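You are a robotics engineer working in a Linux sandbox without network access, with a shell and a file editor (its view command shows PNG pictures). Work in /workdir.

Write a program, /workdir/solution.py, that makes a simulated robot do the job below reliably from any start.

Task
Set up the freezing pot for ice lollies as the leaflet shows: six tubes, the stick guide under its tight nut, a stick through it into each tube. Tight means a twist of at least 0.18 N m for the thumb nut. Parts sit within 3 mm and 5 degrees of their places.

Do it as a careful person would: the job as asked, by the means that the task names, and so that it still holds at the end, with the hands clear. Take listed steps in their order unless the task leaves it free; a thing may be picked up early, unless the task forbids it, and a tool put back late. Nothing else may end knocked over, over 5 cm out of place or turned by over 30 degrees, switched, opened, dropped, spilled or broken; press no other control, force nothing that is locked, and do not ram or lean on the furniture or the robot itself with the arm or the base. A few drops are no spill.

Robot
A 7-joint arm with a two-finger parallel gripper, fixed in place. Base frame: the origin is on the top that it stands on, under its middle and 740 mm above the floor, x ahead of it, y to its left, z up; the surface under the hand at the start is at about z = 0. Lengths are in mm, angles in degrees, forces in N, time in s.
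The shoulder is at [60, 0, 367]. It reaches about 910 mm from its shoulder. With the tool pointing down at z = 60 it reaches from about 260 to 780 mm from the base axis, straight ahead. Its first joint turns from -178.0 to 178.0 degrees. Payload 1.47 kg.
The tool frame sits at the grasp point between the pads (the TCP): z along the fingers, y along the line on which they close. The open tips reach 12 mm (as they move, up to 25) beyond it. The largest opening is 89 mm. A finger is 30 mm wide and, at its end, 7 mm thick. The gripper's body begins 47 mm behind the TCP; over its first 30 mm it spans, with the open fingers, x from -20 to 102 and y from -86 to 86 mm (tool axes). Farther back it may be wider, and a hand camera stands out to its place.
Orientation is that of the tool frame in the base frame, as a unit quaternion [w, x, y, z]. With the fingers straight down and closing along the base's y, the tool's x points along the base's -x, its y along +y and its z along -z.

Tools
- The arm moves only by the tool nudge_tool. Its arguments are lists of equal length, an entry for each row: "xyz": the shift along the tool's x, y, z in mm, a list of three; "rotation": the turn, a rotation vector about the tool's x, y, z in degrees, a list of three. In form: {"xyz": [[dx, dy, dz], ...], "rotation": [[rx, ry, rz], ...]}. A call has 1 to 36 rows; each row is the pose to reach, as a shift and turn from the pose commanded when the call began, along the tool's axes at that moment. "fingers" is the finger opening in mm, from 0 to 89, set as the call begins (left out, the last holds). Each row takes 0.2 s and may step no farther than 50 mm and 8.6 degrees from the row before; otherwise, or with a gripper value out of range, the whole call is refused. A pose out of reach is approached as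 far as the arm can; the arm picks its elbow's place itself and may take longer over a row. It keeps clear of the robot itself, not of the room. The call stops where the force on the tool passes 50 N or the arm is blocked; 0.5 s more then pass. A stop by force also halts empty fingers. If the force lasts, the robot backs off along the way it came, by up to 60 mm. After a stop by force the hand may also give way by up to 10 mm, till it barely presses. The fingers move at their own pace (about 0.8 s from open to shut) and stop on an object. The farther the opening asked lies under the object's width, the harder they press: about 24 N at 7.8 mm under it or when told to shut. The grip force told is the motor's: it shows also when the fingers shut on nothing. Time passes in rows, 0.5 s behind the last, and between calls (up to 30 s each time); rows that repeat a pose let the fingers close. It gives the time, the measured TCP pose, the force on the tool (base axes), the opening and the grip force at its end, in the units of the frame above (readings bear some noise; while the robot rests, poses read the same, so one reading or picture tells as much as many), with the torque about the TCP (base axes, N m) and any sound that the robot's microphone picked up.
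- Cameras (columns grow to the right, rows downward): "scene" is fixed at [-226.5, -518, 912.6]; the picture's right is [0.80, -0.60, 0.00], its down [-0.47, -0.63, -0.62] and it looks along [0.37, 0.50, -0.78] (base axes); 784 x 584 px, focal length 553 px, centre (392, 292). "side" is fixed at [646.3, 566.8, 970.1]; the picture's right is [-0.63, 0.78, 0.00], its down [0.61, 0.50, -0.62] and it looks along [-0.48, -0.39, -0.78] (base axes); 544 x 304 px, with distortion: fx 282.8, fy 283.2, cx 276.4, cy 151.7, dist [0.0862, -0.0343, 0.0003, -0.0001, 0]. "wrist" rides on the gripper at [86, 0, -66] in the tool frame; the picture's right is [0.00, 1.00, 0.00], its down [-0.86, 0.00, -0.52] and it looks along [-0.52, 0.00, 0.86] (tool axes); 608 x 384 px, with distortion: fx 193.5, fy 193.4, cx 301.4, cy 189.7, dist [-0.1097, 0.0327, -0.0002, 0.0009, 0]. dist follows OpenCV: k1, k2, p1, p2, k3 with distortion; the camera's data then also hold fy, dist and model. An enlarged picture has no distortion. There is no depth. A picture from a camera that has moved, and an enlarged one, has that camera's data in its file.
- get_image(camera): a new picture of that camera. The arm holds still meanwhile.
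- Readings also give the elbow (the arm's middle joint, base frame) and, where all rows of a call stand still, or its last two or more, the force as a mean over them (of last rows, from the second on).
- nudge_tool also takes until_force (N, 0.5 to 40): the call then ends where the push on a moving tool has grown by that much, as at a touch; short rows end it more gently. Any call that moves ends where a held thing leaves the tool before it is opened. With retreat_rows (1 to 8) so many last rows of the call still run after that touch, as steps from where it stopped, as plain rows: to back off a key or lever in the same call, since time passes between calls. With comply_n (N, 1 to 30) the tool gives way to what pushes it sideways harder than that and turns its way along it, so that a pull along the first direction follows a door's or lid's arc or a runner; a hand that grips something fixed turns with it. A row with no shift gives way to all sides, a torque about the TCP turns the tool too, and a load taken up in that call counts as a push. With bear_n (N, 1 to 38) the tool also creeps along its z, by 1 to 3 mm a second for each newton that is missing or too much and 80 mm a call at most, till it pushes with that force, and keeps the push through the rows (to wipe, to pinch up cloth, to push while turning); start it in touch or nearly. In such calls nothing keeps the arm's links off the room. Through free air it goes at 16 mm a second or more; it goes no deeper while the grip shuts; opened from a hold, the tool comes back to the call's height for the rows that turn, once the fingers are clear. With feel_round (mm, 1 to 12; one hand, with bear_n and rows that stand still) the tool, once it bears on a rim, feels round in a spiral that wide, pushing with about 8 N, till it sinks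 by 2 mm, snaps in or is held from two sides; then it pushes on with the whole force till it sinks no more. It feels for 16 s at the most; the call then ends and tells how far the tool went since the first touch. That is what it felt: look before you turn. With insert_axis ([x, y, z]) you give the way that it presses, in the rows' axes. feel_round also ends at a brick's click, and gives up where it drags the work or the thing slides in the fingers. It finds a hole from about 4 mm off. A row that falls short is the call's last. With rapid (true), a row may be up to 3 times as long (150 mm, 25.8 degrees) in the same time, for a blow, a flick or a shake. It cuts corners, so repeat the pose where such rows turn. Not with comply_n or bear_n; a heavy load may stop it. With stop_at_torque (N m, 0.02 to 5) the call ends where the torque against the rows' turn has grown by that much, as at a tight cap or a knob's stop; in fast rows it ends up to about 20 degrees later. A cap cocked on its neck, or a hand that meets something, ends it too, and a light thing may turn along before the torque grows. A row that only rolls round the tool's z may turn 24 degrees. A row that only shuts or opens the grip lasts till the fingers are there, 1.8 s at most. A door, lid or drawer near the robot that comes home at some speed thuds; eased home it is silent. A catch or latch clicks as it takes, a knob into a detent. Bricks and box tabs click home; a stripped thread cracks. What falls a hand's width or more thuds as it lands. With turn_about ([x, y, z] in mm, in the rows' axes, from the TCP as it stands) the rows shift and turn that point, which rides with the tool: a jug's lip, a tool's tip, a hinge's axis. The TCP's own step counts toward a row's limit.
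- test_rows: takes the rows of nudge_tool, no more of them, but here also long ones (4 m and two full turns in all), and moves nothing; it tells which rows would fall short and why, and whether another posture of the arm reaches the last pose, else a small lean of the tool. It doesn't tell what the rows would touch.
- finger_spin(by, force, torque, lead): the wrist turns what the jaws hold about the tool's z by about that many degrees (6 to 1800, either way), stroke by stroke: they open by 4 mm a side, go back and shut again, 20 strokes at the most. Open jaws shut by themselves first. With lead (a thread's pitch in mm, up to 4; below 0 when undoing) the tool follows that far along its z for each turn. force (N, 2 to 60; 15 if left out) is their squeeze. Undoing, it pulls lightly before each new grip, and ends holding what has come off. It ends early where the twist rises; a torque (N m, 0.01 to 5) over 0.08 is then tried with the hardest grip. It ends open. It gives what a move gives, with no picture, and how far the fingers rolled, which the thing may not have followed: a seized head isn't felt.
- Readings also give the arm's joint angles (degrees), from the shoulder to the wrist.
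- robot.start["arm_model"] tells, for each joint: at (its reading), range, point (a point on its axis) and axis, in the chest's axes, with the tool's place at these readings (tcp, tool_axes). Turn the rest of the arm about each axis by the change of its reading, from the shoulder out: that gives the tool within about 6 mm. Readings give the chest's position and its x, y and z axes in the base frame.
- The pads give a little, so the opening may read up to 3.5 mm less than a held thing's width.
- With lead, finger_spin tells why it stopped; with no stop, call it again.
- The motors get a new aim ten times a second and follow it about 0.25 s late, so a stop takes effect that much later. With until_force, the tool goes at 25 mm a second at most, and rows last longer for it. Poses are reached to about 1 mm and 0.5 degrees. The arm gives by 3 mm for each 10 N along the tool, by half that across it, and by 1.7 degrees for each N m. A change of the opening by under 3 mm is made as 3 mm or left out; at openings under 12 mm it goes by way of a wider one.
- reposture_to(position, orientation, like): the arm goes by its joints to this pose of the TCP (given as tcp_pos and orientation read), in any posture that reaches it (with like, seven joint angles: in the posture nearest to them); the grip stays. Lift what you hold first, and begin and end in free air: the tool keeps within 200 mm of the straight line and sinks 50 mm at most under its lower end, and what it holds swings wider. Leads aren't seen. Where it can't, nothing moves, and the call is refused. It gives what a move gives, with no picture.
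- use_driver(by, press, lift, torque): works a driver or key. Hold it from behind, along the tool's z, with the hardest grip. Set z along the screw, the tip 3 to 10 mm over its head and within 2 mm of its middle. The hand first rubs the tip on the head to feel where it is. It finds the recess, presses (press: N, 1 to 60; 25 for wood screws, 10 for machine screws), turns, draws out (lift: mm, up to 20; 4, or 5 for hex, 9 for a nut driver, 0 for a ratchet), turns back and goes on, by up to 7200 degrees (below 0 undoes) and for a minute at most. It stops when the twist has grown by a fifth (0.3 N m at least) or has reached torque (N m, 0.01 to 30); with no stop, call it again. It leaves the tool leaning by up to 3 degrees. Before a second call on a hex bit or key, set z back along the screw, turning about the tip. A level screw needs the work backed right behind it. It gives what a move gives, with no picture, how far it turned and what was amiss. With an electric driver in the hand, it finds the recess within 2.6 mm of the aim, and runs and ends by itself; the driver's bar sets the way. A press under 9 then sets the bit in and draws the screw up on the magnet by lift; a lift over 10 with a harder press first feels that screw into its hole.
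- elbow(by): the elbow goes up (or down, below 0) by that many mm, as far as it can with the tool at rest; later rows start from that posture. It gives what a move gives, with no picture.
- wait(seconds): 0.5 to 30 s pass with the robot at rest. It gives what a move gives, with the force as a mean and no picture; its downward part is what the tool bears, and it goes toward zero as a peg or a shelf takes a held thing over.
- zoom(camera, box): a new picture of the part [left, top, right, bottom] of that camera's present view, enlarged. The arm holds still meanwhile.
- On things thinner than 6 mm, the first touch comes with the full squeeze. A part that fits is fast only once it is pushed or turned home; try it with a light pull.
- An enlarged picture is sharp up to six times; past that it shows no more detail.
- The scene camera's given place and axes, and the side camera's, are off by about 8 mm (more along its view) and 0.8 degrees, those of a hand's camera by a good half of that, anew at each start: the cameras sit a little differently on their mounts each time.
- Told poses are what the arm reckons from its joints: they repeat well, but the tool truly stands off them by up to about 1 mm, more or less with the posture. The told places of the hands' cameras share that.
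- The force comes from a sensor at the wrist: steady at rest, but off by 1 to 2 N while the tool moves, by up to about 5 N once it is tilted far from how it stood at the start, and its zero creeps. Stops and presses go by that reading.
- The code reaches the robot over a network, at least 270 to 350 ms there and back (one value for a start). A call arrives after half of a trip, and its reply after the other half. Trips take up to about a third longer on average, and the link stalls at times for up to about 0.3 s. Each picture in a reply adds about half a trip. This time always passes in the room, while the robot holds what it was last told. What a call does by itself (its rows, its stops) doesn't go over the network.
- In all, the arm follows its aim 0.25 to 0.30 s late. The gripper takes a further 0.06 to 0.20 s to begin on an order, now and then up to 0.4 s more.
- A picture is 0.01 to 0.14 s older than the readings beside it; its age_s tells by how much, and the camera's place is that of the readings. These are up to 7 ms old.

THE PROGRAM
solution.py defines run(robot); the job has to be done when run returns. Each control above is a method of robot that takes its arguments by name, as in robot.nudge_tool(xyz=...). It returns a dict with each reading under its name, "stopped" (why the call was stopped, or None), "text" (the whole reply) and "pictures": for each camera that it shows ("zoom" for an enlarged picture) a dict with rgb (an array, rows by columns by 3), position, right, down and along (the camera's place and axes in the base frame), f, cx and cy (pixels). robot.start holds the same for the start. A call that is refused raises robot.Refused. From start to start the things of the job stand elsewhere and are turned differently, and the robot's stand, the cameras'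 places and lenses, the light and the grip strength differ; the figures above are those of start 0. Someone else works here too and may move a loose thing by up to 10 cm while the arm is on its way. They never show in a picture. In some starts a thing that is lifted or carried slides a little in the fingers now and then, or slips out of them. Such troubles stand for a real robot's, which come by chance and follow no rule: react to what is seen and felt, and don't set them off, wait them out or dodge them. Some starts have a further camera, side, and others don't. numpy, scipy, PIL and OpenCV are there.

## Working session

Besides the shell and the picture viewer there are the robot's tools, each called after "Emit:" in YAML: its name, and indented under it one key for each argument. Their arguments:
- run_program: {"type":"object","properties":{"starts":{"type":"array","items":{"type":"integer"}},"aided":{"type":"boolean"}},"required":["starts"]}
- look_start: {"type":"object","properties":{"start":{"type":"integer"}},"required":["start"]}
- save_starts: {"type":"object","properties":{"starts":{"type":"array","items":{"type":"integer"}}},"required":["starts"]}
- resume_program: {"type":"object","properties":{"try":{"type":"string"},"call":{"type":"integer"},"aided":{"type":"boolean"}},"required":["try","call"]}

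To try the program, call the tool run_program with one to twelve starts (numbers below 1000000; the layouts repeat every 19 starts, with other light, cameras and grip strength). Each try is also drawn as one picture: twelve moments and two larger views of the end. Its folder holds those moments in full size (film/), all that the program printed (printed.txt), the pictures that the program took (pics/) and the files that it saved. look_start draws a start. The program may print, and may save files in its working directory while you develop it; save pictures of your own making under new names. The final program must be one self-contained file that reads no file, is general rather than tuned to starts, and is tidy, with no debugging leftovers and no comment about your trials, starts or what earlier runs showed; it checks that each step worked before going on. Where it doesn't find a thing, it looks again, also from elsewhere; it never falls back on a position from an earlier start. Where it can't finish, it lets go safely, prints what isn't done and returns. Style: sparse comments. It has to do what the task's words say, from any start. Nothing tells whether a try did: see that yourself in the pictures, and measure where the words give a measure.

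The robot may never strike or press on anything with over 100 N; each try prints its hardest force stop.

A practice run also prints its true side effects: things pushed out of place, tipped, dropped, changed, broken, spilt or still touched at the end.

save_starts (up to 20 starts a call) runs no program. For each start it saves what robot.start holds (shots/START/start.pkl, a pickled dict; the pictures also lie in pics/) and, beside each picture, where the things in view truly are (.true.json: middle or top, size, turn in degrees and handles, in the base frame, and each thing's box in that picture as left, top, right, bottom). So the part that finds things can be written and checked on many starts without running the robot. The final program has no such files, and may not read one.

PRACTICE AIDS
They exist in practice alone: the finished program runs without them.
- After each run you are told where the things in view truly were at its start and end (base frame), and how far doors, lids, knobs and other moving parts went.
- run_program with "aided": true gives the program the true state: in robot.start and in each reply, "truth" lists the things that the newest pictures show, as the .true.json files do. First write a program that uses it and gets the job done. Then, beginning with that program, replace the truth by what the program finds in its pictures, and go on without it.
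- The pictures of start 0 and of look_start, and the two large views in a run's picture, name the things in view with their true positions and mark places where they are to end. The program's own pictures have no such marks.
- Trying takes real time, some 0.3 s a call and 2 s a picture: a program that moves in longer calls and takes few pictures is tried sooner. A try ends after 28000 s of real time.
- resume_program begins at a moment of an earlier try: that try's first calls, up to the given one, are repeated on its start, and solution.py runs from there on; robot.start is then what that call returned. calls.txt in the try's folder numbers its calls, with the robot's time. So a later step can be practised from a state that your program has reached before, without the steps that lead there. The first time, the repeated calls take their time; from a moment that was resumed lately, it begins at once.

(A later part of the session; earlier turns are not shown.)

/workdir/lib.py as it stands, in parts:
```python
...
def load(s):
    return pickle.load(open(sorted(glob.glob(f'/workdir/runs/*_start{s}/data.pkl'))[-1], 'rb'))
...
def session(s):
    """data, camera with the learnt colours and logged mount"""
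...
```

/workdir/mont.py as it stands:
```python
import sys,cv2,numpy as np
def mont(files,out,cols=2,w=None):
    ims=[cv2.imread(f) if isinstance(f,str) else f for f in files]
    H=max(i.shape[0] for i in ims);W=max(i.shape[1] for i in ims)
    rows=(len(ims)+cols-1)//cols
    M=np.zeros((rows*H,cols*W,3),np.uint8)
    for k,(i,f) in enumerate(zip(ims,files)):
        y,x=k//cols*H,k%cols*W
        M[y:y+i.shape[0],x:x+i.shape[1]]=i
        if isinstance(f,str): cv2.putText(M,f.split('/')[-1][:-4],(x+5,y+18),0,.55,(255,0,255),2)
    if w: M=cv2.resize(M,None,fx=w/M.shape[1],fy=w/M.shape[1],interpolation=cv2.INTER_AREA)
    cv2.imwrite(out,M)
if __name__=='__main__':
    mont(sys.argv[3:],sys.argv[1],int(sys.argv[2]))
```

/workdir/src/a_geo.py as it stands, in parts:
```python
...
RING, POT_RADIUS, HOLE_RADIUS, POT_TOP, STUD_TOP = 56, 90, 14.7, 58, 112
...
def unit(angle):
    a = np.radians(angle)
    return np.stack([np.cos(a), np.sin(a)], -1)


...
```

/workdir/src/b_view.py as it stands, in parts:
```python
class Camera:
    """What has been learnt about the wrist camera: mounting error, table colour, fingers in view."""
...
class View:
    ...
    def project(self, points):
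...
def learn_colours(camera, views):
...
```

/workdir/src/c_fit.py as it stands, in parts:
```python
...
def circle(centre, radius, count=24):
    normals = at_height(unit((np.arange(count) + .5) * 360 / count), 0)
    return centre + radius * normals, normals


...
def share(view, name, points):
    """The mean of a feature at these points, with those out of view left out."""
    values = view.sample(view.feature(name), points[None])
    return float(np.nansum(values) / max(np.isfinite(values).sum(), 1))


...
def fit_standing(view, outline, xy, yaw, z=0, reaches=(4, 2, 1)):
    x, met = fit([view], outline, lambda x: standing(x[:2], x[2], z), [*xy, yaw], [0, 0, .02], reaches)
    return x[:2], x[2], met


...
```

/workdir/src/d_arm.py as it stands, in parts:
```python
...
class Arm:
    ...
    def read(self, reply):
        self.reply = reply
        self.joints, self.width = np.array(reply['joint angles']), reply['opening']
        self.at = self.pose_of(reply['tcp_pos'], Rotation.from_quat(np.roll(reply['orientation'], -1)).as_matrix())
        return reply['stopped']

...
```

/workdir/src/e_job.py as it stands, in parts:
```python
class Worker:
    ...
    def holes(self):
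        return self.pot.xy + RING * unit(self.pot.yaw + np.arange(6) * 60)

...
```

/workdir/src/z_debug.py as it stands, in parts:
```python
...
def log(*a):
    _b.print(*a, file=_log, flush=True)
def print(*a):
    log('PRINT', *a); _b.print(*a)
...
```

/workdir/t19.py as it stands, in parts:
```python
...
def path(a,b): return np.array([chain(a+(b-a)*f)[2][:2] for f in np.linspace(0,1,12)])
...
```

```bash
cd /workdir && cat src/e_job.py
```

```text
class Worker:
    """Looks at the table and moves about over it without touching anything."""

    def __init__(self, robot):
        self.robot, self.arm, self.camera = robot, Arm(robot), Camera()
        picture, axes = robot.start['pictures']['wrist'], frame(self.arm.at)
        self.lens = ((picture['position'] - self.arm.at[:3]) @ axes,
                     np.array([picture[key] for key in ('right', 'down', 'along')]) @ axes)
        self.table, self.fixtures = np.zeros((1, 2), np.float32), [STAND]
        self.things, self.pot, self.hold, self.calibrated = [], None, None, False
        self.tubes, self.sticks, self.guide_on, self.nut_on, self.tight = set(), set(), False, False, False
        self.pot_yaw, self.in_block, self.phantoms, self.tried = 0, 6, [], []
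        self.turns = cycle((0, 22, -11, 11))

    def boxes(self, *without):
        boxes = [box for thing in self.fixtures + self.things if thing not in without for box in solids(thing)]
        if self.pot:
            boxes += solids(self.pot, SOLIDS['pot'] + [(*RING * SIXFOLD[k], 0, 0, 14, 84) for k in self.tubes]
                            + [(*RING * SIXFOLD[k], 0, 0, 4, 132) for k in self.sticks]
                            + [(0, 0, 0, 0, 66, 98)] * self.guide_on + [(0, 0, 0, 0, 17, 112)] * self.nut_on)
        return np.array(boxes, float)

    def travel(self, q, lowest=None):
        """Goes to a pose in free air by the lowest way that is clear."""
        arm, goal, boxes = self.arm, posture(q, TIGHT_FOLD), np.vstack([self.boxes(), (0, 0, 0, 0, 0, 2000, 30)])
        if goal is None:
            raise Trouble('a pose is out of reach')

        def gap(joints):
            return min(room(joints, arm.width, boxes, self.hold))

        def raised(q, z, inner, level):
            azimuth, radius = polar(q)
            if q[2] > z - 15 and radius > inner:
                return []
            easy = np.clip(radius, max(inner, 310), 600)
            ways = [(max(radius, inner), *q[3:5]), (easy, *q[3:5]), (easy, q[3], 0)] * (not level) + [(450, azimuth, 0)]
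            postures = (posture(pose(AXIS + r * unit(azimuth), max(z, q[2]), yaw, tilt)) for r, yaw, tilt in ways)
            return [next(joints for joints in postures if joints is not None)]

        if lowest is None:
            near = np.linalg.norm(q[:2] - arm.at[:2]) < 150
            lowest = min(q[2], arm.at[2]) if near else CARRY_Z + (self.hold.foot[2] if self.hold else 25)
        need, best, widest = min(20, gap(arm.joints) - 1, gap(goal) - 1), None, 2
        for level, z, inner in product((False, True), np.arange(lowest, 480, 30), (0, 330)):
            route = [arm.joints, *raised(arm.at, z, inner, level), *raised(q, z, inner, level), goal]
            least = min(gap(a + (b - a) * f) for a, b in zip(route, route[1:]) for f in np.linspace(0, 1, 16))
            if least > widest + .5 or least > need:
                best, widest = route, least
            if least > need:
                break
        if not best:
            raise Trouble('there is no clear way')
        for joints in best[1:]:
            arm.swing(joints)

    def picture(self):
        return View(self.robot.get_image(camera='wrist')['pictures']['wrist'], self.camera, self.arm.width > 85)

    def zoom(self, points):
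        """An enlarged picture that takes in these points."""
        axes = frame(self.arm.at)
        lens = View({**self.robot.start['pictures']['wrist'], 'position': self.arm.at[:3] + axes @ self.lens[0],
                     **dict(zip(('right', 'down', 'along'), self.lens[1] @ axes.T))}, self.camera)
        pixels, size = lens.project(points), np.array(lens.rgb.shape[1::-1])
        low, high = (pixels.min(0) - 6).clip(0, size - 40), (pixels.max(0) + 6).clip(40, size)
        box = [int(v) for v in (*low, *np.maximum(high, low + 30))]
        return View(self.robot.zoom(camera='wrist', box=box)['pictures']['zoom'], self.camera)

    def zoom_on(self, xy, radius, *heights):
        return self.zoom(np.vstack([circle(np.r_[xy, z], radius)[0] for z in heights]))

    def all_of(self, *kinds):
        return [thing for thing in self.things if thing.kind in kinds]

    def inside_table(self, xy):
        return cv2.pointPolygonTest(self.table, tuple(xy), True)

    def overview(self):
        """Wide pictures of the whole table from above everything on it, from other places than last time."""
        def clear_of_walls(q):
            return abs(q[3]) < 25 or self.inside_table(q[:2]) > 70 and min(room(posture(q), 89, self.boxes())) > 30

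        self.arm.grip(89)
        side, turn, views = np.copysign(1, polar(self.arm.at)[0]), next(self.turns), []
        for radius, tilt, azimuth in OVERVIEW:
            stances = (pose(AXIS + radius * unit(a), SURVEY_Z, a, tilt) for a in np.linspace(side * azimuth + turn, 0, 13))
            self.travel(next(filter(clear_of_walls, stances)), SURVEY_Z)
            views.append(self.picture())
            learn_colours(self.camera, views)
            self.table = table_outline(views, .6)
        return views

    def views_round(self, xy, radius, height, stances):
        """Enlarged pictures of a place, from each stance (turn, height, way back from it) that can be taken."""
        views = []
        for turn, z, back in stances:
            yaw = polar(xy)[0] + turn
            for q in pose(xy - back * unit(yaw), z, yaw), pose(xy - back * unit(yaw), 310, yaw):
                joints = posture(q)
                if joints is not None and min(room(joints, self.arm.width, self.boxes())) > 20:
                    self.travel(q)
                    views.append(self.zoom_on(xy, radius, height))
                    break
        return views

    def note(self, kind, views, count=1):
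        """Adds up to so many things of a kind to those known; tells how many were not found."""
        for _, xy, yaw in match(kind, views, *WORKSPACE, boxes=self.boxes()) if count else ():
            on_table = kind == 'leaflet' or self.inside_table(xy) > 12
            phantom = any(kind == other.kind and np.linalg.norm(xy - other.xy) < 10 for other in self.phantoms)
            if count and on_table and not phantom and clearance(np.array([[*xy, 0, 0]]), self.boxes()) > 4:
                self.things.append(Thing(kind, xy, yaw))
                count -= 1
        return count

    def note_propped(self, views, count):
        """Adds up to so many tubes that lie against or on other things; tells how many were not found."""
        for tube in propped_tubes(views, self.boxes(*self.fixtures, *self.all_of('leaflet'))) if count else ():
            if count and all(np.linalg.norm(tube[:2] - other.xy) > 22 for other in self.all_of('fallen tube', 'propped tube')):
                close = self.views_round(tube[:2], 60, tube[2], [(turn, 240, -35) for turn in (-120, -40, 40, 120)])
                score, tube = fit_propped(close, tube) if len(close) > 1 else (0, tube)
                log('propped', round(score, 2), tube, len(close))
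                if score > .55:
                    self.things.append(Thing('propped tube', tube[:2], tube[3], tube[2], tube[4]))
                    count -= 1
        return count

    def find_pot(self, views, centre, half, step=None):
        """Takes the pot's rough place from the views; tells whether it was seen."""
        boxes = [box for leaflet in self.all_of('leaflet') for box in solids(leaflet)]
        kinds = ['pot'] + ['filled pot', 'covered pot'] * self.calibrated
        found = [(*hit, kind) for kind in kinds for hit in match(kind, views, centre, half, step, boxes)]
        if found:
            _, xy, yaw, kind = max(found, key=lambda hit: hit[0])
            self.pot_yaw += wrap(yaw - self.pot_yaw, 60)
            self.pot, self.guide_on = Thing('pot', xy, self.pot_yaw), kind == 'covered pot'
        return bool(found)

    def survey(self):
        """Finds everything on the table, looking again from elsewhere while something is missing."""
        views = []
        for again in False, True:
            views += self.overview()
            learn_colours(self.camera, views)
            self.table, self.things, self.pot = table_outline(views, .7), [], None
            if not self.note('leaflet', views):
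                self.fixtures = [STAND, wall_behind(self.things[0], self.table)]
                log('wall', self.fixtures[1])
            if not (self.things or again) or not self.find_pot(views, *WORKSPACE):
                continue
            if not self.calibrated:
                self.calibrate()
            for leaflet in self.things:
                for _, leaflet.xy, leaflet.yaw in match('leaflet', views, leaflet.xy, 25, 5):
                    break
            self.look_at_pot()
            self.note('tube block', views)
            missing = self.note('stick block', views)
            missing += self.note('guide', views, not self.guide_on) + self.note('nut', views, not self.nut_on)
            lost = self.note('fallen tube', views, self.note('tube', views, 6 - len(self.tubes)))
            missing += self.note('fallen stick', views, max(0, 6 - len(self.sticks) - self.in_block))
            for block in self.all_of('stick block'):
                self.things += [Thing('stick', block.point(*slot)) for slot in SLOTS]
            missing += self.note_propped(views, lost) if again else lost
            if not missing:
                return
        self.phantoms = []
        if not self.pot:
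            raise Trouble('the pot was not found')

    def calibrate(self):
        """Finds how the camera really sits on the hand from several views of the empty pot."""
        views, sightings = [], []
        stances = (-110, 310, 100), (-70, 190, 50), (0, 310, 40), (70, 190, 90), (110, 310, 30)
        for view in self.views_round(self.pot.xy, POT_RADIUS + 20, POT_TOP, stances):
            for _, *rough in match('pot', [view], self.pot.xy, 24, 2)[:1]:
                views.append(view)
                sightings.append(fit_standing(view, pot_outline, *rough)[:2])
        if len(views) < 3:
            raise Trouble('the pot was not seen from enough sides')
        self.pot.xy, self.pot.yaw, self.calibrated = fit_mount(self.camera, views, sightings)
        if not self.calibrated:
            self.camera.mount = np.zeros(6)
            raise Trouble('the views of the pot do not agree')

    def pot_views(self, yaws):
        """Poses with the camera over the pot and what is held above it."""
        hold = self.hold or Hold('', np.zeros(3), 0)
        for part, yaw in product((1, .5, 0), yaws):
            q = hold.tool_pose(self.pot.xy, max(CARRY_Z, 220 - hold.foot[2]), yaw)
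            eye = q[:3] + frame(q) @ self.lens[0]
            ahead = (eye[2] - 70) * np.tan(np.radians(8 - min(0, hold.tilt)))
            q[:2] += part * (self.pot.xy + ahead * unit(yaw) - eye[:2])
            joints = posture(q)
            if joints is not None and min(room(joints, self.arm.width, self.boxes(), self.hold)) > 8:
                yield q

    def look_at_pot(self, yaw=None):
        """Measures where the pot stands and what is in it, from elsewhere if one view is not enough."""
        for attempt in range(4):
            yaws = [yaw] * (yaw is not None) + [polar(self.pot.xy)[0] + turn for turn in (0, 60, -60, 120, -120)]
            q = next(self.pot_views(np.roll(yaws, -max(0, attempt - 1))), None)
            if q is None:
                break
            self.travel(q)
            view = self.zoom_on(self.pot.xy, POT_RADIUS + 18, POT_TOP, 84)
            if self.find_pot([view], self.pot.xy, 12, 2) and (self.read_guide if self.guide_on else self.read_holes)(view):
                return
            self.find_pot([self.picture()], self.pot.xy, 130)
        raise Trouble('the pot cannot be made out')

    def holes(self):
        return self.pot.xy + RING * unit(self.pot.yaw + np.arange(6) * 60)

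    def read_guide(self, view):
        pot = self.pot
        pot.xy, pot.yaw, met = fit_standing(view, guide_outline, pot.xy, pot.yaw, SEAT['guide'])
        brass = share(view, 'brass', circle(np.r_[pot.xy, 114], 11)[0])
        hub = share(view, 'red', circle(np.r_[pot.xy, 97.5], 14.5)[0])
        canes = [share(view, 'cane', np.array([[*xy, z] for z in range(104, 122)])) for xy in self.holes()]
        log('covered', pot, round(met, 2), round(brass, 2), round(hub, 2), np.round(canes, 2))
        if met > .5:
            self.nut_on = brass > .4 or (self.nut_on and hub < .6)
            self.sticks = {k for k in range(6) if canes[k] > .5}
        return met > .5

    def read_holes(self, view):
        pot, filled, empty = self.pot, set(), set()
        pot.xy = fit_standing(view, lambda eye: pot_outline(eye, ()), pot.xy, pot.yaw)[0]
        for _ in range(2):
            for k, xy in enumerate(self.holes()):
                blue = share(view, 'blue', np.vstack([circle(np.r_[xy, POT_TOP], r)[0] for r in (4, 7, 10, 12)]))
                if blue > .2 and fit_standing(view, hole_outline, xy, 0)[2] > .8:
                    empty.add(k)
                elif blue < .2 and fit_standing(view, tube_outline, xy, 0, SEAT['tube'])[2] > .8:
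                    filled.add(k)
            pot.xy, pot.yaw, met = fit_standing(view, lambda eye: pot_outline(eye, empty, filled), pot.xy, pot.yaw)
        log('pot', pot, round(met, 2), filled, empty)
        if met > .5:
            self.tubes = (self.tubes | filled) - empty
        return met > .5

    def look_at(self, thing):
        """Measures a loose thing from close by."""
        if thing.kind == 'propped tube':
            return
        seen = self.all_of('stick block')[0] if thing.kind == 'stick' else thing
        outline, radius, height = CLOSE_LOOKS[seen.kind]
        view = self.zoom_on(seen.xy, radius + 22, 0, height)
        found = match(seen.kind, [view], seen.xy, 16, 1 if radius < 70 else 2)
        if not found:
            self.phantoms.append(seen)
            raise Trouble(f'the {seen.kind} is no longer there')
        score, xy, yaw = found[0]
        xy, yaw, met = fit_standing(view, outline, xy, yaw) if outline else fit_lying(view, seen.kind, xy, yaw)
        log('close', seen, '->', xy, round(yaw, 1), round(score, 2), round(met, 2))
        if met < .4:
            raise Trouble(f'the {seen.kind} cannot be made out')
        period = TEMPLATES[seen.kind][1]
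        seen.xy, seen.yaw, seen.doubtful = xy, seen.yaw + (wrap(yaw - seen.yaw, period) if period else 0), met < .8
        if thing.kind == 'stick':
            self.read_block(view, seen)

    def read_block(self, view, block):
        for stick in self.all_of('stick'):
            stick.xy = min((block.point(*slot) for slot in SLOTS), key=lambda xy: np.linalg.norm(xy - stick.xy))
            dark = share(view, 'dark', circle(np.r_[stick.xy, 38], 1.2)[0])
            if dark > .9:
                self.things.remove(stick)
        self.in_block = len(self.all_of('stick'))
```

```bash
cd /workdir && cat src/f_steps.py src/z_debug.py
```

```text
class Job(Worker):
    """Handles the parts, step by step."""

    def failures(self, xy):
        """The grasps that have come to nothing near this place."""
        return [old for old in self.tried if np.linalg.norm(xy - old[:2]) < 20]

    def plan(self, thing, options=grasps):
        """The best grasp of the first group that has a possible one, or None."""
        boxes = self.boxes(thing)

        def rate(grasp):
            q = grasp.pose
            failures = sum(abs(wrap(q[3] - old[3])) < 35 and q[4] == old[4] for old in self.failures(q[:2]))
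            score = merit(q, GRIPS[grasp.grip][0], boxes) if failures < 2 else None
            return None if score is None else score - abs(wrap(q[3] - self.arm.at[3])) / 90 - 6 * failures

        return next((grasp for group in options(thing) for grasp in ranked(group, rate)), None)

    def hover(self, thing, options):
        """Goes over a thing and measures it until the best grasp lies right below; gives that grasp."""
        arm, grasp = self.arm, self.plan(thing, options)
        for _ in range(3):
            if not grasp:
                break
            if arm.width > GRIPS[grasp.grip][0] + 3:
                arm.grip(GRIPS[grasp.grip][0])
            self.tried.append(grasp.pose)
            self.travel(moved(grasp.pose, HOVER * UP))
            self.look_at(thing)
            self.tried.pop()
            grasp = thing in self.things and self.plan(thing, options)
            if grasp:
                change = moved(grasp.pose, HOVER * UP) - arm.at
                if np.linalg.norm(change[:3]) < 20 and abs(wrap(change[3:])).max() < 12:
                    return grasp
        raise NoGrasp(f'the hand cannot get at the {thing.kind}')

    def check_nut(self, nut, q):
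        """Pinches the air over a nut's grasp; a nut caught that way stands on its edge and is pushed over."""
        arm, boxes = self.arm, self.boxes(nut)
        arm.feel(moved(q, 15 * UP), 6, 5)
        if not arm.grip(0) and arm.width < 3:
            return arm.grip(GRIPS['nut'][0])
        if abs(arm.width - HEIGHT['nut']) < 3:
            arm.grip(27)
            arm.move(moved(q, 20 * UP))
            ends = [moved(q, np.r_[28 * unit(q[3] + side), 0]) for side in (90, -90)]
            arm.feel(moved(max(ends, key=lambda end: merit(end, 27, boxes) or 0), 20 * UP))
        raise Trouble('the nut stood on its edge')

    def pick(self, thing, options=grasps):
        arm, grasp = self.arm, self.hover(thing, options)
        wide, width, depth = GRIPS[grasp.grip]
        self.tried.append(grasp.pose)
        arm.move(moved(grasp.pose, HOVER * UP), fingers=wide)
        above = moved(grasp.pose, (depth + 22) * UP)
        arm.move(above, 10)
        goal = arm.corrected(above) - above + grasp.pose
        if thing.kind == 'nut' and thing.doubtful:
            self.check_nut(thing, goal)
        if thing.kind == 'fallen stick':  # so thin that the fingertips have to be on the table
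            arm.feel(moved(goal, -4 * UP), 2.5, 1.5)
        else:
            arm.feel(goal, 6, 5)
        if arm.at[2] > grasp.pose[2] + 3:
            raise Trouble(f'the fingers met something on the way to the {thing.kind}')
        arm.grip(0)
        if abs(arm.width - width) > 2.5:
            arm.grip(wide)
            raise Trouble(f'the fingers missed the {thing.kind}')
        self.tried.pop()
        self.things.remove(thing)
        self.hold = grasp.hold
        self.hold.foot += (grasp.pose[2] - arm.at[2]) * UP @ frame(grasp.pose)
        self.in_block -= thing.kind == 'stick'
        arm.move(moved(arm.aim, HOVER * UP), 15)

    def let_go(self):
        arm = self.arm
        arm.grip(min(89, arm.width + 13))
        self.hold = None
        arm.move(moved(arm.aim, HOVER * UP), 20)

    def best_yaw(self, hold, xy, z, yaws, fold=FOLD):
        """The tool's yaw that leaves most room for setting a part down at this place, or None."""
        boxes = self.boxes()

        def rate(yaw):
            score = merit(hold.tool_pose(xy, z, yaw), min(89, hold.width + 13), boxes, max(HOVER, CARRY_Z - z), fold)
            return None if score is None else score - abs(wrap(yaw - self.arm.at[3])) / 180

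        return next(iter(ranked(yaws, rate)), None)

    def place_of(self, hole):
        return self.pot.xy if hole is None else self.holes()[hole]

    def distance_of(self, hole):
        return polar(self.place_of(hole))[1]

    def way_in(self, hold):
        """A free hole (None for the post) and the tool's yaw for fitting a part held this way, or None."""
        taken = dict(tube=self.tubes, stick=self.sticks).get(hold.kind)
        yaws = polar(self.pot.xy)[0] + np.arange(-160, 161, 20)
        if hold.kind == 'guide':
            yaws = self.pot.yaw - hold.turn + np.arange(6) * 60
        for hole in [None] if taken is None else sorted(set(range(6)) - taken, key=self.distance_of):
            yaw = self.best_yaw(hold, self.place_of(hole), SEAT[hold.kind], yaws, TIGHT_FOLD if hole is None else FOLD)
            if yaw is not None:
                return hole, yaw
        return None

    def fitting_grasps(self, thing):
        """The groups of grasps from which a part can be fitted, first those for the cramped holes near the stand."""
        def rate(group):
            hold = group[0].hold
            way = group[0].grip != 'eye' and not (thing.kind == 'nut' and hold.tilt) and self.way_in(hold)
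            return -self.distance_of(way[0]) if way else None

        return ranked(grasps(thing), rate)

    def free_spots(self, radius):
        """Clear places on the table that the hand reaches well, the roomiest first."""
        boxes = self.boxes()
        places = [AXIS + r * unit(azimuth) for r in range(300, 560, 30) for azimuth in range(-100, 101, 4)]

        def rate(xy):
            free = min(clearance(np.array([[*xy, 0, radius]]), boxes), self.inside_table(xy) - radius)
            return None if free < 20 else min(free, 110) - np.linalg.norm(xy - self.arm.at[:2]) / 30

        return ranked(places, rate)

    def put_down(self, suits=lambda thing: True):
        """Sets what is held on a clear place, a lying part in line with the arm; gives it as a thing."""
        hold, arm = self.hold, self.arm
        for xy in self.free_spots(CLOSE_LOOKS[hold.kind][1]):
            turns = np.array([0, 180]) - hold.turn if hold.kind.startswith('fallen') else np.arange(-120, 121, 30)
            yaw = self.best_yaw(hold, xy, 0, polar(xy)[0] + turns)
            if yaw is not None and suits(Thing(hold.kind, xy, yaw + hold.turn)):
                break
        else:
            raise Trouble(f'there is no room to put the {hold.kind} down')
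        self.travel(hold.tool_pose(xy, HOVER, yaw))
        arm.move(hold.tool_pose(xy, 20, yaw), 10)
        arm.feel(hold.tool_pose(xy, -4, yaw), 3, 2)
        self.things.append(Thing(hold.kind, xy, yaw + hold.turn))
        self.let_go()
        return self.things[-1]

    def lay_stick_down(self):
        """Leans a held stick over as far as the hand can and lets it go with its foot on the table."""
        hold, arm, boxes = self.hold, self.arm, self.boxes()
        for xy, tilt in product(self.free_spots(70)[:30], (65, 50) if hold.tilt < 30 else (0,)):
            azimuth = polar(xy)[0]
            leaning = Hold('stick', hold.foot, tilt)
            foot = xy + 60 * unit(azimuth) * np.sign(tilt - hold.tilt)
            if merit(leaning.tool_pose(foot, 3, azimuth), 20, boxes) is not None:
                self.travel(leaning.tool_pose(foot, HOVER + 60, azimuth))
                arm.move(leaning.tool_pose(foot, 30, azimuth), 10)
                arm.feel(leaning.tool_pose(foot, 0, azimuth), 2, 2)
                return self.let_go()
        raise Trouble('there is no room to lay the stick down')

    def open_end(self, tube):
        """The heading of a lying tube's open end, which is the darker one when looked into."""
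        light = {}
        for heading in tube.yaw, tube.yaw + 180:
            end = np.r_[tube.point(38 * np.cos(np.radians(heading - tube.yaw)), 0), 13]
            for turn in 0, 45, -45, 90, -90:
                q = pose(end[:2] + 120 * unit(heading) - 86 * unit(heading + turn), 130, heading + turn)
                joints = posture(q)
                if joints is not None and min(room(joints, self.arm.width, self.boxes())) > 15:
                    self.travel(q)
                    view = self.zoom_on(tube.xy, 55, 0, 26)
                    disc = end + grid((0, 0), 5, 1) @ np.array([[*unit(heading + 90), 0], UP])
                    light[heading] = min(np.mean(view.sample(view.colour, disc + np.r_[shift * unit(heading), 0])[..., 2])
                                         for shift in range(-6, 7, 2))
                    break
        log('ends', light)
        if len(light) < 2 or not np.ptp(list(light.values())) > .4:
            raise Trouble('the open end of a lying tube cannot be made out')
        return min(light, key=light.get)

    def raise_up(self, thing):
        """Takes a lying tube or stick so that it hangs upright from the fingers."""
        def options(laid):
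            return (group for group in raising_grasps(laid) if group[0].hold.tilt in tilts)

        def can_be_raised(laid):
            return all(self.plan(Thing(laid.kind, laid.xy, laid.yaw + turn), options) for turn in (0, 180))

        self.pick(thing)
        holds = [grasp.hold for grasp, in raising_grasps(Thing(self.hold.kind, thing.xy))]
        tilts = {hold.tilt for hold in holds if hold.kind == 'tube' or self.way_in(hold)}
        thing = self.put_down(can_be_raised)
        if thing.kind == 'fallen tube':
            self.look_at(thing)
            thing.yaw = self.open_end(thing)
        self.pick(thing, options)

    def take(self, kind):
        """Gets a part into the fingers in a way that lets it be fitted, by way of the table if need be."""
        def first(kind, options):
            nearest = sorted(self.all_of(kind), key=lambda thing: (len(self.failures(thing.xy)), np.linalg.norm(thing.xy - self.pot.xy)))
            return next((thing for thing in nearest if self.plan(thing, options)), None)

        if not self.fitting_grasps(Thing(kind, self.pot.xy)):
            raise Trouble(f'the hand cannot bring a {kind} to its place')
        for _ in range(8):
            with suppress(NoGrasp):
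                if kind == 'stick' and (thing := first('fallen stick', grasps)):
                    self.raise_up(thing)
                elif thing := first('propped ' + kind, grasps):
                    self.raise_up(thing)
                    self.put_down()
                elif thing := first(kind, self.fitting_grasps):
                    self.pick(thing, self.fitting_grasps)
                elif kind != 'stick' and (thing := first(kind, grasps)):
                    self.pick(thing)
                    self.put_down()
                elif thing := first('fallen ' + kind, grasps):
                    self.raise_up(thing)
                    self.put_down()
            if self.hold:
                return
            if not thing:
                break
        self.phantoms += self.all_of(kind, 'fallen ' + kind)
        raise Trouble(f'no {kind} was found that the hand can get at')

    def insert(self, kind, entry):
        """Takes a part and lowers it past the entry height to its seat in the pot; gives the hole."""
        self.take(kind)
        arm, hold, seat = self.arm, self.hold, SEAT[kind]

        def choose():
            way = self.way_in(hold)
            if not way:
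                raise Trouble(f'the {kind} cannot be brought to its place')
            return way

        def gap():
            return (arm.at[:3] + frame(arm.at) @ hold.foot)[2] - seat

        for _ in range(3):
            hole, yaw = choose()
            for _ in range(2):
                self.look_at_pot(yaw)
                hole, yaw = choose()
                if abs(wrap(yaw - arm.at[3])) < 15:
                    break
            xy = self.place_of(hole)
            self.travel(hold.tool_pose(xy, CARRY_Z, yaw))
            log(self.zoom_on(xy, 30, entry - 15, entry + 60).wide)
            above = hold.tool_pose(xy, entry + 20, yaw)
            arm.move(above, 10)
            goal = hold.tool_pose(xy, seat - 5, yaw) + arm.corrected(above) - above
            touched = arm.feel(goal, 3.5, 1.5 if entry - seat < 30 else 4)
            log('insert', kind, hole, xy, round(gap(), 1), touched)
            if gap() > min(10, (entry - seat) / 3):
                arm.search()
                log('searched', round(gap(), 1))
            if touched and gap() < min(20, (entry - seat) / 2):
                self.let_go()
                return hole
            arm.move(moved(arm.aim, (CARRY_Z - seat - gap()) * UP), 20)
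        raise Trouble(f'the {kind} does not go into its place')

    def fit_tube(self):
        hole = self.insert('tube', SEAT['tube'] + HEIGHT['tube'])
        self.look_at_pot(self.arm.at[3])
        if hole not in self.tubes:
            raise Trouble('a tube is not in its hole')

    def fit_guide(self):
        self.insert('guide', STUD_TOP)
        self.look_at_pot(self.arm.at[3])
        if not self.guide_on:
            raise Trouble('the guide is not on the post')

    def fit_nut(self):
        self.insert('nut', STUD_TOP)
        self.nut_on, self.tight = True, False
        self.look_at_pot(self.arm.at[3])
        if not self.nut_on:
            raise Trouble('the nut is not on the stud')

    def fit_stick(self):
        hole = self.insert('stick', STUD_TOP)
        self.look_at_pot(self.arm.at[3])
        if hole not in self.sticks:
            raise Trouble('a stick is not in its tube')

    def turn(self, angle, step, **options):
        """Turns the hand clockwise, going down with the thread; tells whether the torque stopped it."""
        arm, count = self.arm, int(abs(angle) / step) + 1
        change = np.array([0, 0, -PITCH * max(angle, 0) / 360, -angle, 0, 0])
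        stopped = arm.rows([arm.aim + change * (i + 1) / count for i in range(count)], **options)
        if stopped and 'torque' not in stopped:
            raise Trouble(stopped)
        return bool(stopped)

    def turning_range(self):
        """The yaw at which a stroke on the nut begins, and how far it may go."""
        boxes, azimuth = self.boxes(), polar(self.pot.xy)[0]
        for stroke, middle in product((160, 100, 40), (0, 20, -20, 40, -40, 60, -60, 90, -90, 120, -120)):
            yaws = azimuth + middle + np.arange(stroke / 2, -stroke / 2 - 21, -20)
            if all(merit(pose(self.pot.xy, NUT_GRIP_Z, yaw), 46, boxes, 50, TIGHT_FOLD) is not None for yaw in yaws):
                return yaws[0], stroke
        raise Trouble('there is no room to turn the nut')

    def wring(self, zero):
        """Turns on in small steps until the twist is enough; gives the most that it came to."""
        twists = [0]
        while len(twists) < 16 and max(twists) < TIGHT:
            self.turn(1.4, 1.5)
            twists.append(self.arm.reply['wrist_torque'][2] - zero)
        return max(twists)

    def nut_is_down(self):
        """Feels the height of the nut with the shut fingers."""
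        arm, level = self.arm, STUD_TOP + fingertips(0)
        arm.grip(0)
        arm.move(pose(self.pot.xy, level + 14, arm.aim[3]), 10)
        arm.feel(pose(self.pot.xy, level - 4, arm.aim[3]), 3, 2)
        height = arm.at[2] - level
        log('nut height', height)
        arm.move(moved(arm.aim, 50 * UP), 20)
        return height < 2.5

    def tighten_nut(self):
        arm = self.arm
        first, stroke = self.turning_range()
        self.travel(pose(self.pot.xy, NUT_GRIP_Z + 50, first))
        arm.grip(46)
        if arm.feel(pose(self.pot.xy, NUT_GRIP_Z, first), 6, 5):
            raise Trouble('the fingers met something on the way to the nut')
        twists = []
        for _ in range(3400 // stroke):
            zero = arm.reply['wrist_torque'][2]
            arm.grip(0)
            if abs(arm.width - GRIPS['nut'][1]) > 2.5:
                raise Trouble('the fingers missed the nut')
            twists.append(self.wring(zero) if self.turn(stroke, 8, stop_at_torque=.12) else 0)
            arm.grip(46)
            # A weak grip may slide round before the full twist is reached.
            tight = twists[-1] >= TIGHT or sum(twist > TIGHT_ENOUGH for twist in twists) > 2
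            if tight:
                break
            arm.move(pose(self.pot.xy, NUT_GRIP_Z, arm.aim[3]))
            self.turn(-((first - arm.aim[3]) % 360), 20)
        log('tight', twists)
        arm.move(moved(arm.aim, 40 * UP), 20)
        self.tight = tight and self.nut_is_down()
        self.look_at_pot(arm.at[3])
        if not self.tight:
            raise Trouble('the nut does not tighten')

    def left_to_do(self):
        steps = [(6 - len(self.tubes), self.fit_tube, 'put a tube into the pot'),
                 (not self.guide_on, self.fit_guide, 'put the stick guide on'),
                 (not self.nut_on, self.fit_nut, 'put the nut on'),
                 (not self.tight, self.tighten_nut, 'tighten the nut'),
                 (6 - len(self.sticks), self.fit_stick, 'put a stick in')]
        return [(step, words) for count, step, words in steps for _ in range(count)]

    def back_off(self):
        """Gets the hand empty and clear of the work."""
        arm = self.arm
        if 'left the tool' in (arm.reply['stopped'] or '') or arm.width < 3:
            self.hold = None
        if not self.hold:
            arm.grip(min(89, arm.width + 13))
        arm.rows(arm.line(moved(arm.aim, np.clip(260 - arm.aim[2], 0, 120) * UP), 20))
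        azimuth, radius = polar(arm.aim)
        if radius < 330 and arm.aim[2] > 230:
            arm.rows(arm.line(moved(arm.aim, np.r_[(330 - radius) * unit(azimuth), 0]), 20))
        if self.hold:
            self.lay_stick_down() if self.hold.kind == 'stick' else self.put_down()

    def work(self):
        """Does the steps in order; after a trouble it backs off and looks the table over again."""
        fewest, troubles = len(self.left_to_do()), 0
        while troubles < 10:
            try:
                self.back_off()
                self.survey()
                while self.left_to_do():
                    self.left_to_do()[0][0]()
                    if len(self.left_to_do()) < fewest:
                        fewest, troubles = len(self.left_to_do()), 0
                return
            except Exception as trouble:
                print('Trouble:', trouble)
                log(__import__('traceback').format_exc() * (not isinstance(trouble, Trouble)))
                troubles += 1

    def leave(self):
        for _ in range(3):
            try:
                return self.back_off()
            except (Trouble, self.robot.Refused) as trouble:
                print('Trouble:', trouble)
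        self.arm.feel(moved(self.arm.aim, -self.arm.aim[2] * UP), 3)
        self.arm.grip(89)
        self.arm.rows(self.arm.line(moved(self.arm.aim, HOVER * UP), 20))


def run(robot):
    job = Job(robot)
    job.work()
    job.leave()
    undone = Counter(words for _, words in job.left_to_do())
    print('Not done: ' + ', '.join(f'{words} ({count}x)' for words, count in undone.items()) if undone else 'Done.')


import pickle as _pickle, builtins as _b, traceback as _tb
_log = open('log.txt', 'a')
def log(*a):
    _b.print(*a, file=_log, flush=True)
def print(*a):
    log('PRINT', *a); _b.print(*a)
np.set_printoptions(suppress=True, precision=2, linewidth=200)
class Spy:
    def __init__(s, robot):
        s.robot, s.start, s.Refused, s.pics, s.n, s.truth, s.last = robot, robot.start, robot.Refused, [], 0, {}, robot.start
        s.seen(robot.start)
    def seen(s, r):
        for t in r.get('truth', []): s.truth.setdefault((t['name'], tuple(t['centre'])), t)
    def __getattr__(s, name):
        def call(**kw):
            s.n += 1
            who = '<'.join(f.name for f in _tb.extract_stack()[-2:-7:-1] if f.name not in ('rows', 'run', '_run', '<module>'))
            r = getattr(s.robot, name)(**kw)
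            if name in ('get_image', 'zoom'):
                s.seen(r)
                s.pics.append(dict(tag=who, call=s.n, pic=list(r['pictures'].values())[0], truth=r.get('truth'), tcp=s.last['tcp_pos'], ori=s.last['orientation'], w=s.last['opening']))
                near = [(t['name'][-5:], [int(c) for c in t['centre']], int(t['yaw']), int(t['tilt'])) for t in r.get('truth', []) if np.hypot(*(np.array(t['centre'][:2]) - s.last['tcp_pos'][:2])) < (90 if 'look_at<' in who + '<' else 30) or (t['name'] == 'freezing pot' and 'pot' in who)]
                log(f'#{s.n} pic{len(s.pics) - 1} {who} {near if name == "zoom" else ""}'.replace(', ', ','))
            elif 'tcp_pos' in r:
                s.last = r
                q = Arm.pose_of(r['tcp_pos'], Rotation.from_quat(np.roll(r['orientation'], -1)).as_matrix())
                extra = [(k, str(r[k])[:90]) for k in r if k not in ('time_s', 'tcp_pos', 'orientation', 'contact_force', 'wrist_torque', 'opening', 'gripper_force', 'joint angles', 'elbow', 'chest position', 'chest axes', 'text', 'stopped', 'pictures', 'truth', 'mean force') and not k.startswith(('joints allow', 'stopped'))]
                log(f"#{s.n} {r['time_s']:.0f}s {who} {q.round(1).tolist()} F{r['contact_force']} T{r['wrist_torque'][2]} w{r['opening']} {np.round(r['joint angles']).astype(int).tolist()} {(r['stopped'] or '')[:60]} {extra or ''}".replace(', ', ','))
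            return r
        return call
_run = run
def run(robot):
    spy = Spy(robot)
    try:
        _run(spy)
    except Exception:
        log(_tb.format_exc()); print('CRASH', _tb.format_exc()[-200:])
    finally:
        _pickle.dump(dict(log=spy.pics, truth=list(spy.truth.values())), open('data.pkl', 'wb'))
```

```bash
cd /workdir && cat lib.py ed.py lg.sh sm.sh && ls runs | tail -20 && grep -n "^pot\|PRINT" runs/035_start168/log.txt | head -60
```

```text
import glob,pickle,json,time,sys
exec(''.join(open(f).read() for f in sorted(glob.glob('/workdir/src/[a-y]_*.py'))))
from mont import mont
np.set_printoptions(suppress=True,precision=2,linewidth=200)
def load(s):
    return pickle.load(open(sorted(glob.glob(f'/workdir/runs/*_start{s}/data.pkl'))[-1], 'rb'))
NAMES={'pot':'freezing pot','leaflet':'leaflet','tube':'lolly tube','fallen tube':'lolly tube','guide':'stick guide','nut':'thumb nut','tube block':'tube block','stick block':'stick block'}
def truth(D,kind):
    return [t for t in D['truth'] if t['name']==NAMES[kind] and (t['tilt']>45)==kind.startswith('fallen')]
def session(s):
    """data, camera with the learnt colours and logged mount"""
    import re
    f=sorted(glob.glob(f'/workdir/runs/*_start{s}/data.pkl'))[-1]
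    D=pickle.load(open(f,'rb')); cam=Camera()
    learn_colours(cam,[View(l['pic'],cam,True) for l in D['log'] if l['tag'].startswith('picture<overview')][:8])
    try: cam.mount=np.array(re.findall(r'^mount \[(.*?)\]',open(f.replace('data.pkl','log.txt')).read(),re.M)[0].split(),float)
    except Exception: cam.mount=pickle.load(open('/workdir/cal2.pkl','rb'))[s]
    return D,cam
def tr(l,name): return [t for t in l['truth'] or [] if t['name']==name]
def sub(f,a,b):
    s=open(f).read(); assert s.count(a)==1,(f,a,s.count(a)); open(f,'w').write(s.replace(a,b))
def between(f,a,z,b):
    s=open(f).read(); assert s.count(a)==1,(f,a,s.count(a)); i=s.index(a); j=s.index(z,i) if z else len(s); open(f,'w').write(s[:i]+b+s[j:])
G,V,F,A,P,J,S=('/workdir/src/'+n+'.py' for n in('a_geo','b_view','c_fit','d_arm','d_plan','e_job','f_steps'))
#!/bin/bash
# compact log: lg.sh RUNDIR [pattern]
sed 's/Thing(kind=//; s/xy=array//; s/np.float64//g; s/zoom<zoom_on<//; s/<work//; s/<take//; s/\([0-9]\.[0-9][0-9]\)[0-9]*/\1/g; s/  */ /g' $(ls -d /workdir/runs/*_start$1 | tail -1)/log.txt
#!/bin/bash
# summary of the latest run of each start
for s in "$@"; do d=$(ls -d /workdir/runs/*_start$s | tail -1); echo "== $s ($((s%19))) $(grep '^#.*s ' $d/log.txt | tail -1 | cut -d' ' -f1,2)"
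grep -E '^(insert|searched|PRINT|tight|nut height|REFUSED|mount|ends)' $d/log.txt | sed -E 's/^insert (.)[a-z]* [^[]*\[[^]]*\] ([-0-9.]+) True/\1\2/; s/^searched /→/; s/np.float64//g; s/([0-9]\.[0-9][0-9])[0-9]*/\1/g; s/^tight \[(0, )*/tight [/; s/^mount \[[^]]*\]/cal/; s/PRINT Trouble:/!!/; s/  */ /g' | cut -c1-110 | tr '\n' ';'; echo; done
030_start102
030_start107
030_start95
031_start133
031_start142
031_start145
031_start146
031_start147
031_start148
031_start149
031_start151
032_start149
033_start149
034_start133
034_start147
035_start154
035_start155
035_start157
035_start165
035_start168
41:pot Thing(kind='pot', xy=array([482.02, -73.25]), yaw=np.float64(-22.315421037587363), z=0.0, slope=0.0, doubtful=False) 1.0 set() {0, 1, 2, 3, 4, 5}
53:pot Thing(kind='pot', xy=array([482.02, -73.35]), yaw=np.float64(-22.322967395314205), z=0.0, slope=0.0, doubtful=False) 1.0 set() {0, 1, 2, 3, 4, 5}
64:pot Thing(kind='pot', xy=array([482.11, -73.3 ]), yaw=np.float64(-22.240214710949758), z=0.0, slope=0.0, doubtful=False) 0.97 {3} {0, 1, 2, 4, 5}
76:pot Thing(kind='pot', xy=array([482.05, -73.4 ]), yaw=np.float64(-22.263272539337265), z=0.0, slope=0.0, doubtful=False) 0.97 {3} {0, 1, 2, 4, 5}
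87:pot Thing(kind='pot', xy=array([482.21, -73.56]), yaw=np.float64(-22.181827409420556), z=0.0, slope=0.0, doubtful=False) 0.97 {3, 4} {0, 1, 2, 5}
99:pot Thing(kind='pot', xy=array([482.08, -72.96]), yaw=np.float64(-22.22135364327374), z=0.0, slope=0.0, doubtful=False) 0.99 {3, 4} {0, 1, 2, 5}
110:pot Thing(kind='pot', xy=array([481.67, -73.2 ]), yaw=np.float64(-22.24437196161412), z=0.0, slope=0.0, doubtful=False) 0.95 {2, 3, 4} {0, 1, 5}
124:pot Thing(kind='pot', xy=array([481.32, -73.06]), yaw=np.float64(-22.201760811419142), z=0.0, slope=0.0, doubtful=False) 0.94 {2, 3, 4} {0, 1, 5}
135:pot Thing(kind='pot', xy=array([481.78, -73.33]), yaw=np.float64(-22.273835519528845), z=0.0, slope=0.0, doubtful=False) 0.85 {2, 3, 4, 5} {0, 1}
149:pot Thing(kind='pot', xy=array([481.54, -73.69]), yaw=np.float64(-22.375512760389665), z=0.0, slope=0.0, doubtful=False) 0.82 {2, 3, 5} {0, 1}
160:pot Thing(kind='pot', xy=array([482.2 , -73.12]), yaw=np.float64(-22.043674650569894), z=0.0, slope=0.0, doubtful=False) 0.75 {1, 2, 3, 4, 5} {0}
174:pot Thing(kind='pot', xy=array([482.01, -73.31]), yaw=np.float64(-22.167945616484058), z=0.0, slope=0.0, doubtful=False) 0.78 {1, 2, 3, 4, 5} {0}
185:pot Thing(kind='pot', xy=array([481.64, -73.41]), yaw=np.float64(-21.967993453158815), z=0.0, slope=0.0, doubtful=False) 0.75 {1, 2, 3, 4, 5} set()
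186:PRINT Trouble: a tube is not in its hole
214:pot Thing(kind='pot', xy=array([481.96, -73.32]), yaw=np.float64(-22.016149093937923), z=0.0, slope=0.0, doubtful=False) 0.75 {1, 2, 3, 4, 5} set()
240:pot Thing(kind='pot', xy=array([482.18, -73.67]), yaw=np.float64(-22.15068674822948), z=0.0, slope=0.0, doubtful=False) 0.75 {1, 2, 3, 4, 5} set()
252:PRINT Trouble: no tube was found that the hand can get at
283:pot Thing(kind='pot', xy=array([481.88, -73.58]), yaw=np.float64(-22.061859075615885), z=0.0, slope=0.0, doubtful=False) 0.75 {1, 2, 3, 4, 5} set()
309:pot Thing(kind='pot', xy=array([482.11, -73.35]), yaw=np.float64(-21.985567650415184), z=0.0, slope=0.0, doubtful=False) 0.75 {1, 2, 3, 4, 5} set()
321:PRINT Trouble: no tube was found that the hand can get at
351:pot Thing(kind='pot', xy=array([482.01, -73.38]), yaw=np.float64(-22.093211247697255), z=0.0, slope=0.0, doubtful=False) 0.74 {1, 2, 3, 4, 5} set()
377:pot Thing(kind='pot', xy=array([482.29, -73.43]), yaw=np.float64(-22.047921795830096), z=0.0, slope=0.0, doubtful=False) 0.74 {1, 2, 3, 4, 5} set()
389:PRINT Trouble: no tube was found that the hand can get at
420:pot Thing(kind='pot', xy=array([482.06, -73.57]), yaw=np.float64(-22.085357921702904), z=0.0, slope=0.0, doubtful=False) 0.74 {1, 2, 3, 4, 5} set()
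446:pot Thing(kind='pot', xy=array([482.  , -73.47]), yaw=np.float64(-22.07895227204564), z=0.0, slope=0.0, doubtful=False) 0.71 {0, 1, 2, 3, 4, 5} set()
459:pot Thing(kind='pot', xy=array([481.89, -73.34]), yaw=np.float64(-22.406333508401207), z=0.0, slope=0.0, doubtful=False) 0.71 {1, 2, 4, 5} set()
740:PRINT Done.
```

```bash
cd /workdir && cat t16.py t17.py; ls dev; nproc
```

```text
from mock import *
from multiprocessing import Pool
def f(s):
    t=time.time(); j=make(s); return f'{s} r{polar(j.pot.xy)[1]:.0f} {dry(j)} ({time.time()-t:.0f}s)'
if __name__=='__main__':
    print('\n'.join(Pool(2).map(f,range(19))))
# dry runs with one thing displaced by up to 10 cm
from mock import *
from multiprocessing import Pool
def f(n):
    rng=np.random.default_rng(n); s=n%19; T=layout(s); kind=['pot','nut','guide','tube','stick block'][n//19%5]
    c=[t for t in T if t.kind==kind]
    if not c: return None
    t=c[rng.integers(len(c))]; rad={'pot':90,'nut':17,'guide':66,'tube':14,'stick block':70}[kind]
    others=[u for u in T if u is not t and not(kind=='stick block' and u.kind=='stick')]
    bx=np.array([b for u in others for b in solids(u)]+[(0,0,0,0,0,95,100)],float)
    for _ in range(50):
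        d=rng.uniform(50,100)*unit(rng.uniform(0,360))
        if clearance(np.array([[*(t.xy+d),0,rad]]),bx)>10 and (t.xy+d)[0]>rad-40: break
    else: return None
    for u in T:
        if u not in others: u.xy=u.xy+d
    j=make(s,T); r=dry(j)
    if '!!' in r: return f'{s} {kind} -> {t.xy.round()} r{polar(t.xy)[1]:.0f} {r[r.index("!!"):]}'
    return ''
if __name__=='__main__':
    R=[r for r in Pool(2).map(f,range(95*2)) if r is not None]; print(len(R)); print('\n'.join(r for r in R if r))
drops.py
edge.py
probe.py
reach.py
scenario.py
2
```

```bash
cd /workdir && sed -n '183,185p;457,459p' runs/035_start168/log.txt | cut -c1-250; cat > t40.py <<'E'
from lib import *
D,cam=session(168)
L=[l for l in D['log'] if 'look_at_pot' in l['tag'] and l['tag'].startswith('zoom')]
print(len(L))
ims=[]
for i in (8,12,13,20,21):
    l=L[i]; v=View(l['pic'],cam)
    im=l['pic']['rgb'].copy()
    xy=np.array([482.05,-73.3]); yaw=-22.26
    out=[]
    for k in range(6):
        h=xy+RING*unit(yaw+60*k)
        p,_,met=fit_standing(v,tube_outline,h,0,8)
        out.append((round(met,2),(p-h).round(1).tolist()))
        for q in v.project(circle(np.r_[p,84],12,18)[0]): cv2.circle(im,tuple(np.round(q).astype(int)),1,(255,0,0),-1)
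    print(i,l['call'],out, im.shape)
    ims.append(im)
from PIL import Image
Image.fromarray(np.hstack([cv2.resize(i,(700,int(700*i.shape[0]/i.shape[1])))[:520] for i in (ims[1],ims[4])])).save('/tmp/a.png')
E
python t40.py
```

```text
#151 280s swing<travel<look_at_pot<fit_tube<work [426.9,-62.4,219.3,-10.2,0.1,0.0] F[-0.2,0.3,-0.3] T0.0 w38.9 [-8,-9,-2,146,0,43,1]  
#152 pic37 zoom<zoom_on<look_at_pot<fit_tube<work []
pot Thing(kind='pot', xy=array([481.64, -73.41]), yaw=np.float64(-21.967993453158815), z=0.0, slope=0.0, doubtful=False) 0.75 {1, 2, 3, 4, 5} set()
#396 749s swing<travel<look_at_pot<insert<fit_guide [430.9,-51.3,220.4,-22.0,-0.0,0.2] F[0.5,0.0,-1.2] T0.01 w76.3 [-9,-9,1,146,0,43,14]  
#397 pic123 zoom<zoom_on<look_at_pot<insert<fit_guide []
pot Thing(kind='pot', xy=array([481.89, -73.34]), yaw=np.float64(-22.406333508401207), z=0.0, slope=0.0, doubtful=False) 0.71 {1, 2, 4, 5} set()
38
8 112 [(np.float64(0.47), [-4.0, -1.9]), (np.float64(0.28), [-2.7, -3.1]), (np.float64(1.0), [0.4, 0.7]), (np.float64(1.0), [-0.4, -0.5]), (np.float64(1.0), [-0.1, -0.1]), (np.float64(0.97), [-0.2, -1.1])] (384, 608, 3)
12 152 [(np.float64(0.75), [0.8, -0.1]), (np.float64(1.0), [0.7, 0.5]), (np.float64(1.0), [0.4, 0.4]), (np.float64(1.0), [-0.6, -0.7]), (np.float64(1.0), [-0.2, -0.4]), (np.float64(1.0), [-0.4, -1.2])] (384, 608, 3)
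13 177 [(np.float64(0.78), [1.0, -0.1]), (np.float64(1.0), [0.9, 0.6]), (np.float64(1.0), [0.5, 0.5]), (np.float64(1.0), [-0.4, -0.6]), (np.float64(1.0), [-0.0, -0.3]), (np.float64(1.0), [-0.1, -1.2])] (384, 608, 3)
20 386 [(np.float64(0.81), [0.9, -0.2]), (np.float64(1.0), [1.0, 0.5]), (np.float64(1.0), [0.6, 0.3]), (np.float64(1.0), [-0.4, -0.8]), (np.float64(1.0), [0.0, -0.4]), (np.float64(1.0), [-0.2, -1.3])] (384, 608, 3)
21 397 [(np.float64(0.67), [0.9, 0.0]), (np.float64(1.0), [0.9, 0.6]), (np.float64(1.0), [0.5, 0.5]), (np.float64(0.64), [0.2, -0.2]), (np.float64(1.0), [-0.1, -0.2]), (np.float64(1.0), [-0.3, -1.2])] (384, 608, 3)
```

View /tmp/a.png

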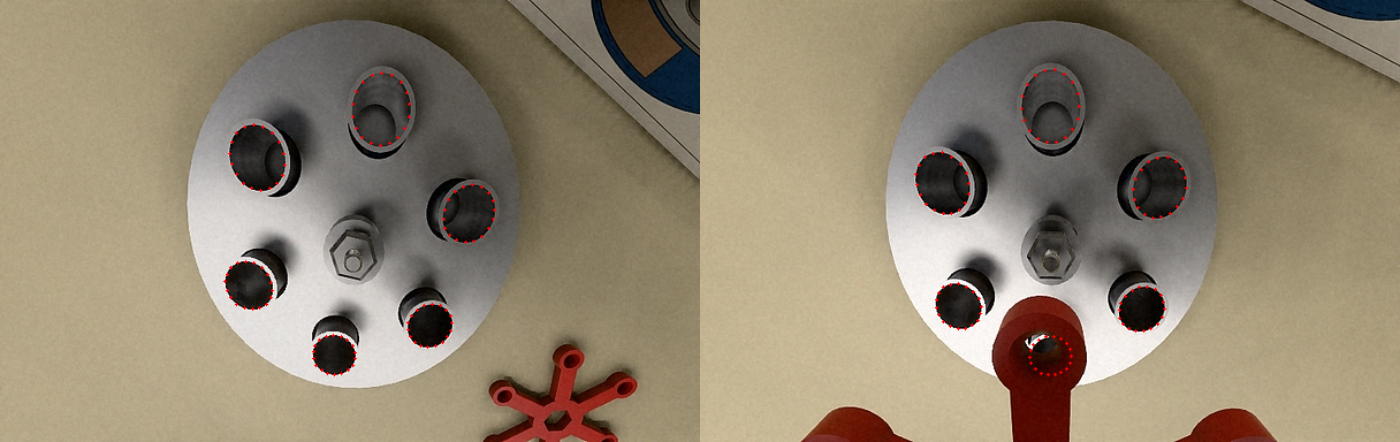

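```bash
cd /workdir && cat > t41.py <<'E'
from lib import *
import re,os
from multiprocessing import Pool
def f(d):
    try:
        D=pickle.load(open(d+'/data.pkl','rb')); txt=open(d+'/log.txt').read()
        cam=Camera(); learn_colours(cam,[View(l['pic'],cam,True) for l in D['log'] if l['tag'].startswith('picture<overview')][:8])
        cam.mount=np.array(re.findall(r'^mount \[(.*?)\]',txt,re.M)[0].split(),float)
    except Exception as e: return []
    out=[]
    for m in re.finditer(r"^#\d+ pic(\d+) (\S+).*\npot Thing\(kind='pot', xy=array\(\[(.*?)\]\), yaw=(?:np.float64\()?([-0-9.]+).*?\) ([0-9.]+) (set\(\)|\{.*?\}) (set\(\)|\{.*?\})",txt,re.M):
        i=int(m[1]); xy=np.array(m[3].split(','),float); yaw=float(m[4]); F=eval(m[6]); E=eval(m[7])
        v=View(D['log'][i]['pic'],cam)
        for k in range(6):
            h=xy+RING*unit(yaw+60*k)
            blue=share(v,'blue',np.vstack([circle(np.r_[h,POT_TOP],r)[0] for r in (4,7,10,12)]))
            p,_,met=fit_standing(v,tube_outline,h,0,8)
            p2,_,met2=fit_standing(v,hole_outline,h,0)
            out.append((os.path.basename(d),i,k,m[2].split('<')[-2:],blue,met,np.linalg.norm(p-h),met2,k in F,k in E))
    return out
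if __name__=='__main__':
    ds=[d for d in sorted(glob.glob('/workdir/runs/*_start*')) if int(os.path.basename(d)[:3])>=20]
    print(len(ds))
    R=sum(Pool(2).map(f,ds),[]); pickle.dump(R,open('/tmp/holes.pkl','wb')); print(len(R))
E
OMP_NUM_THREADS=1 timeout 560 python t41.py
```

```text
65
4206
```

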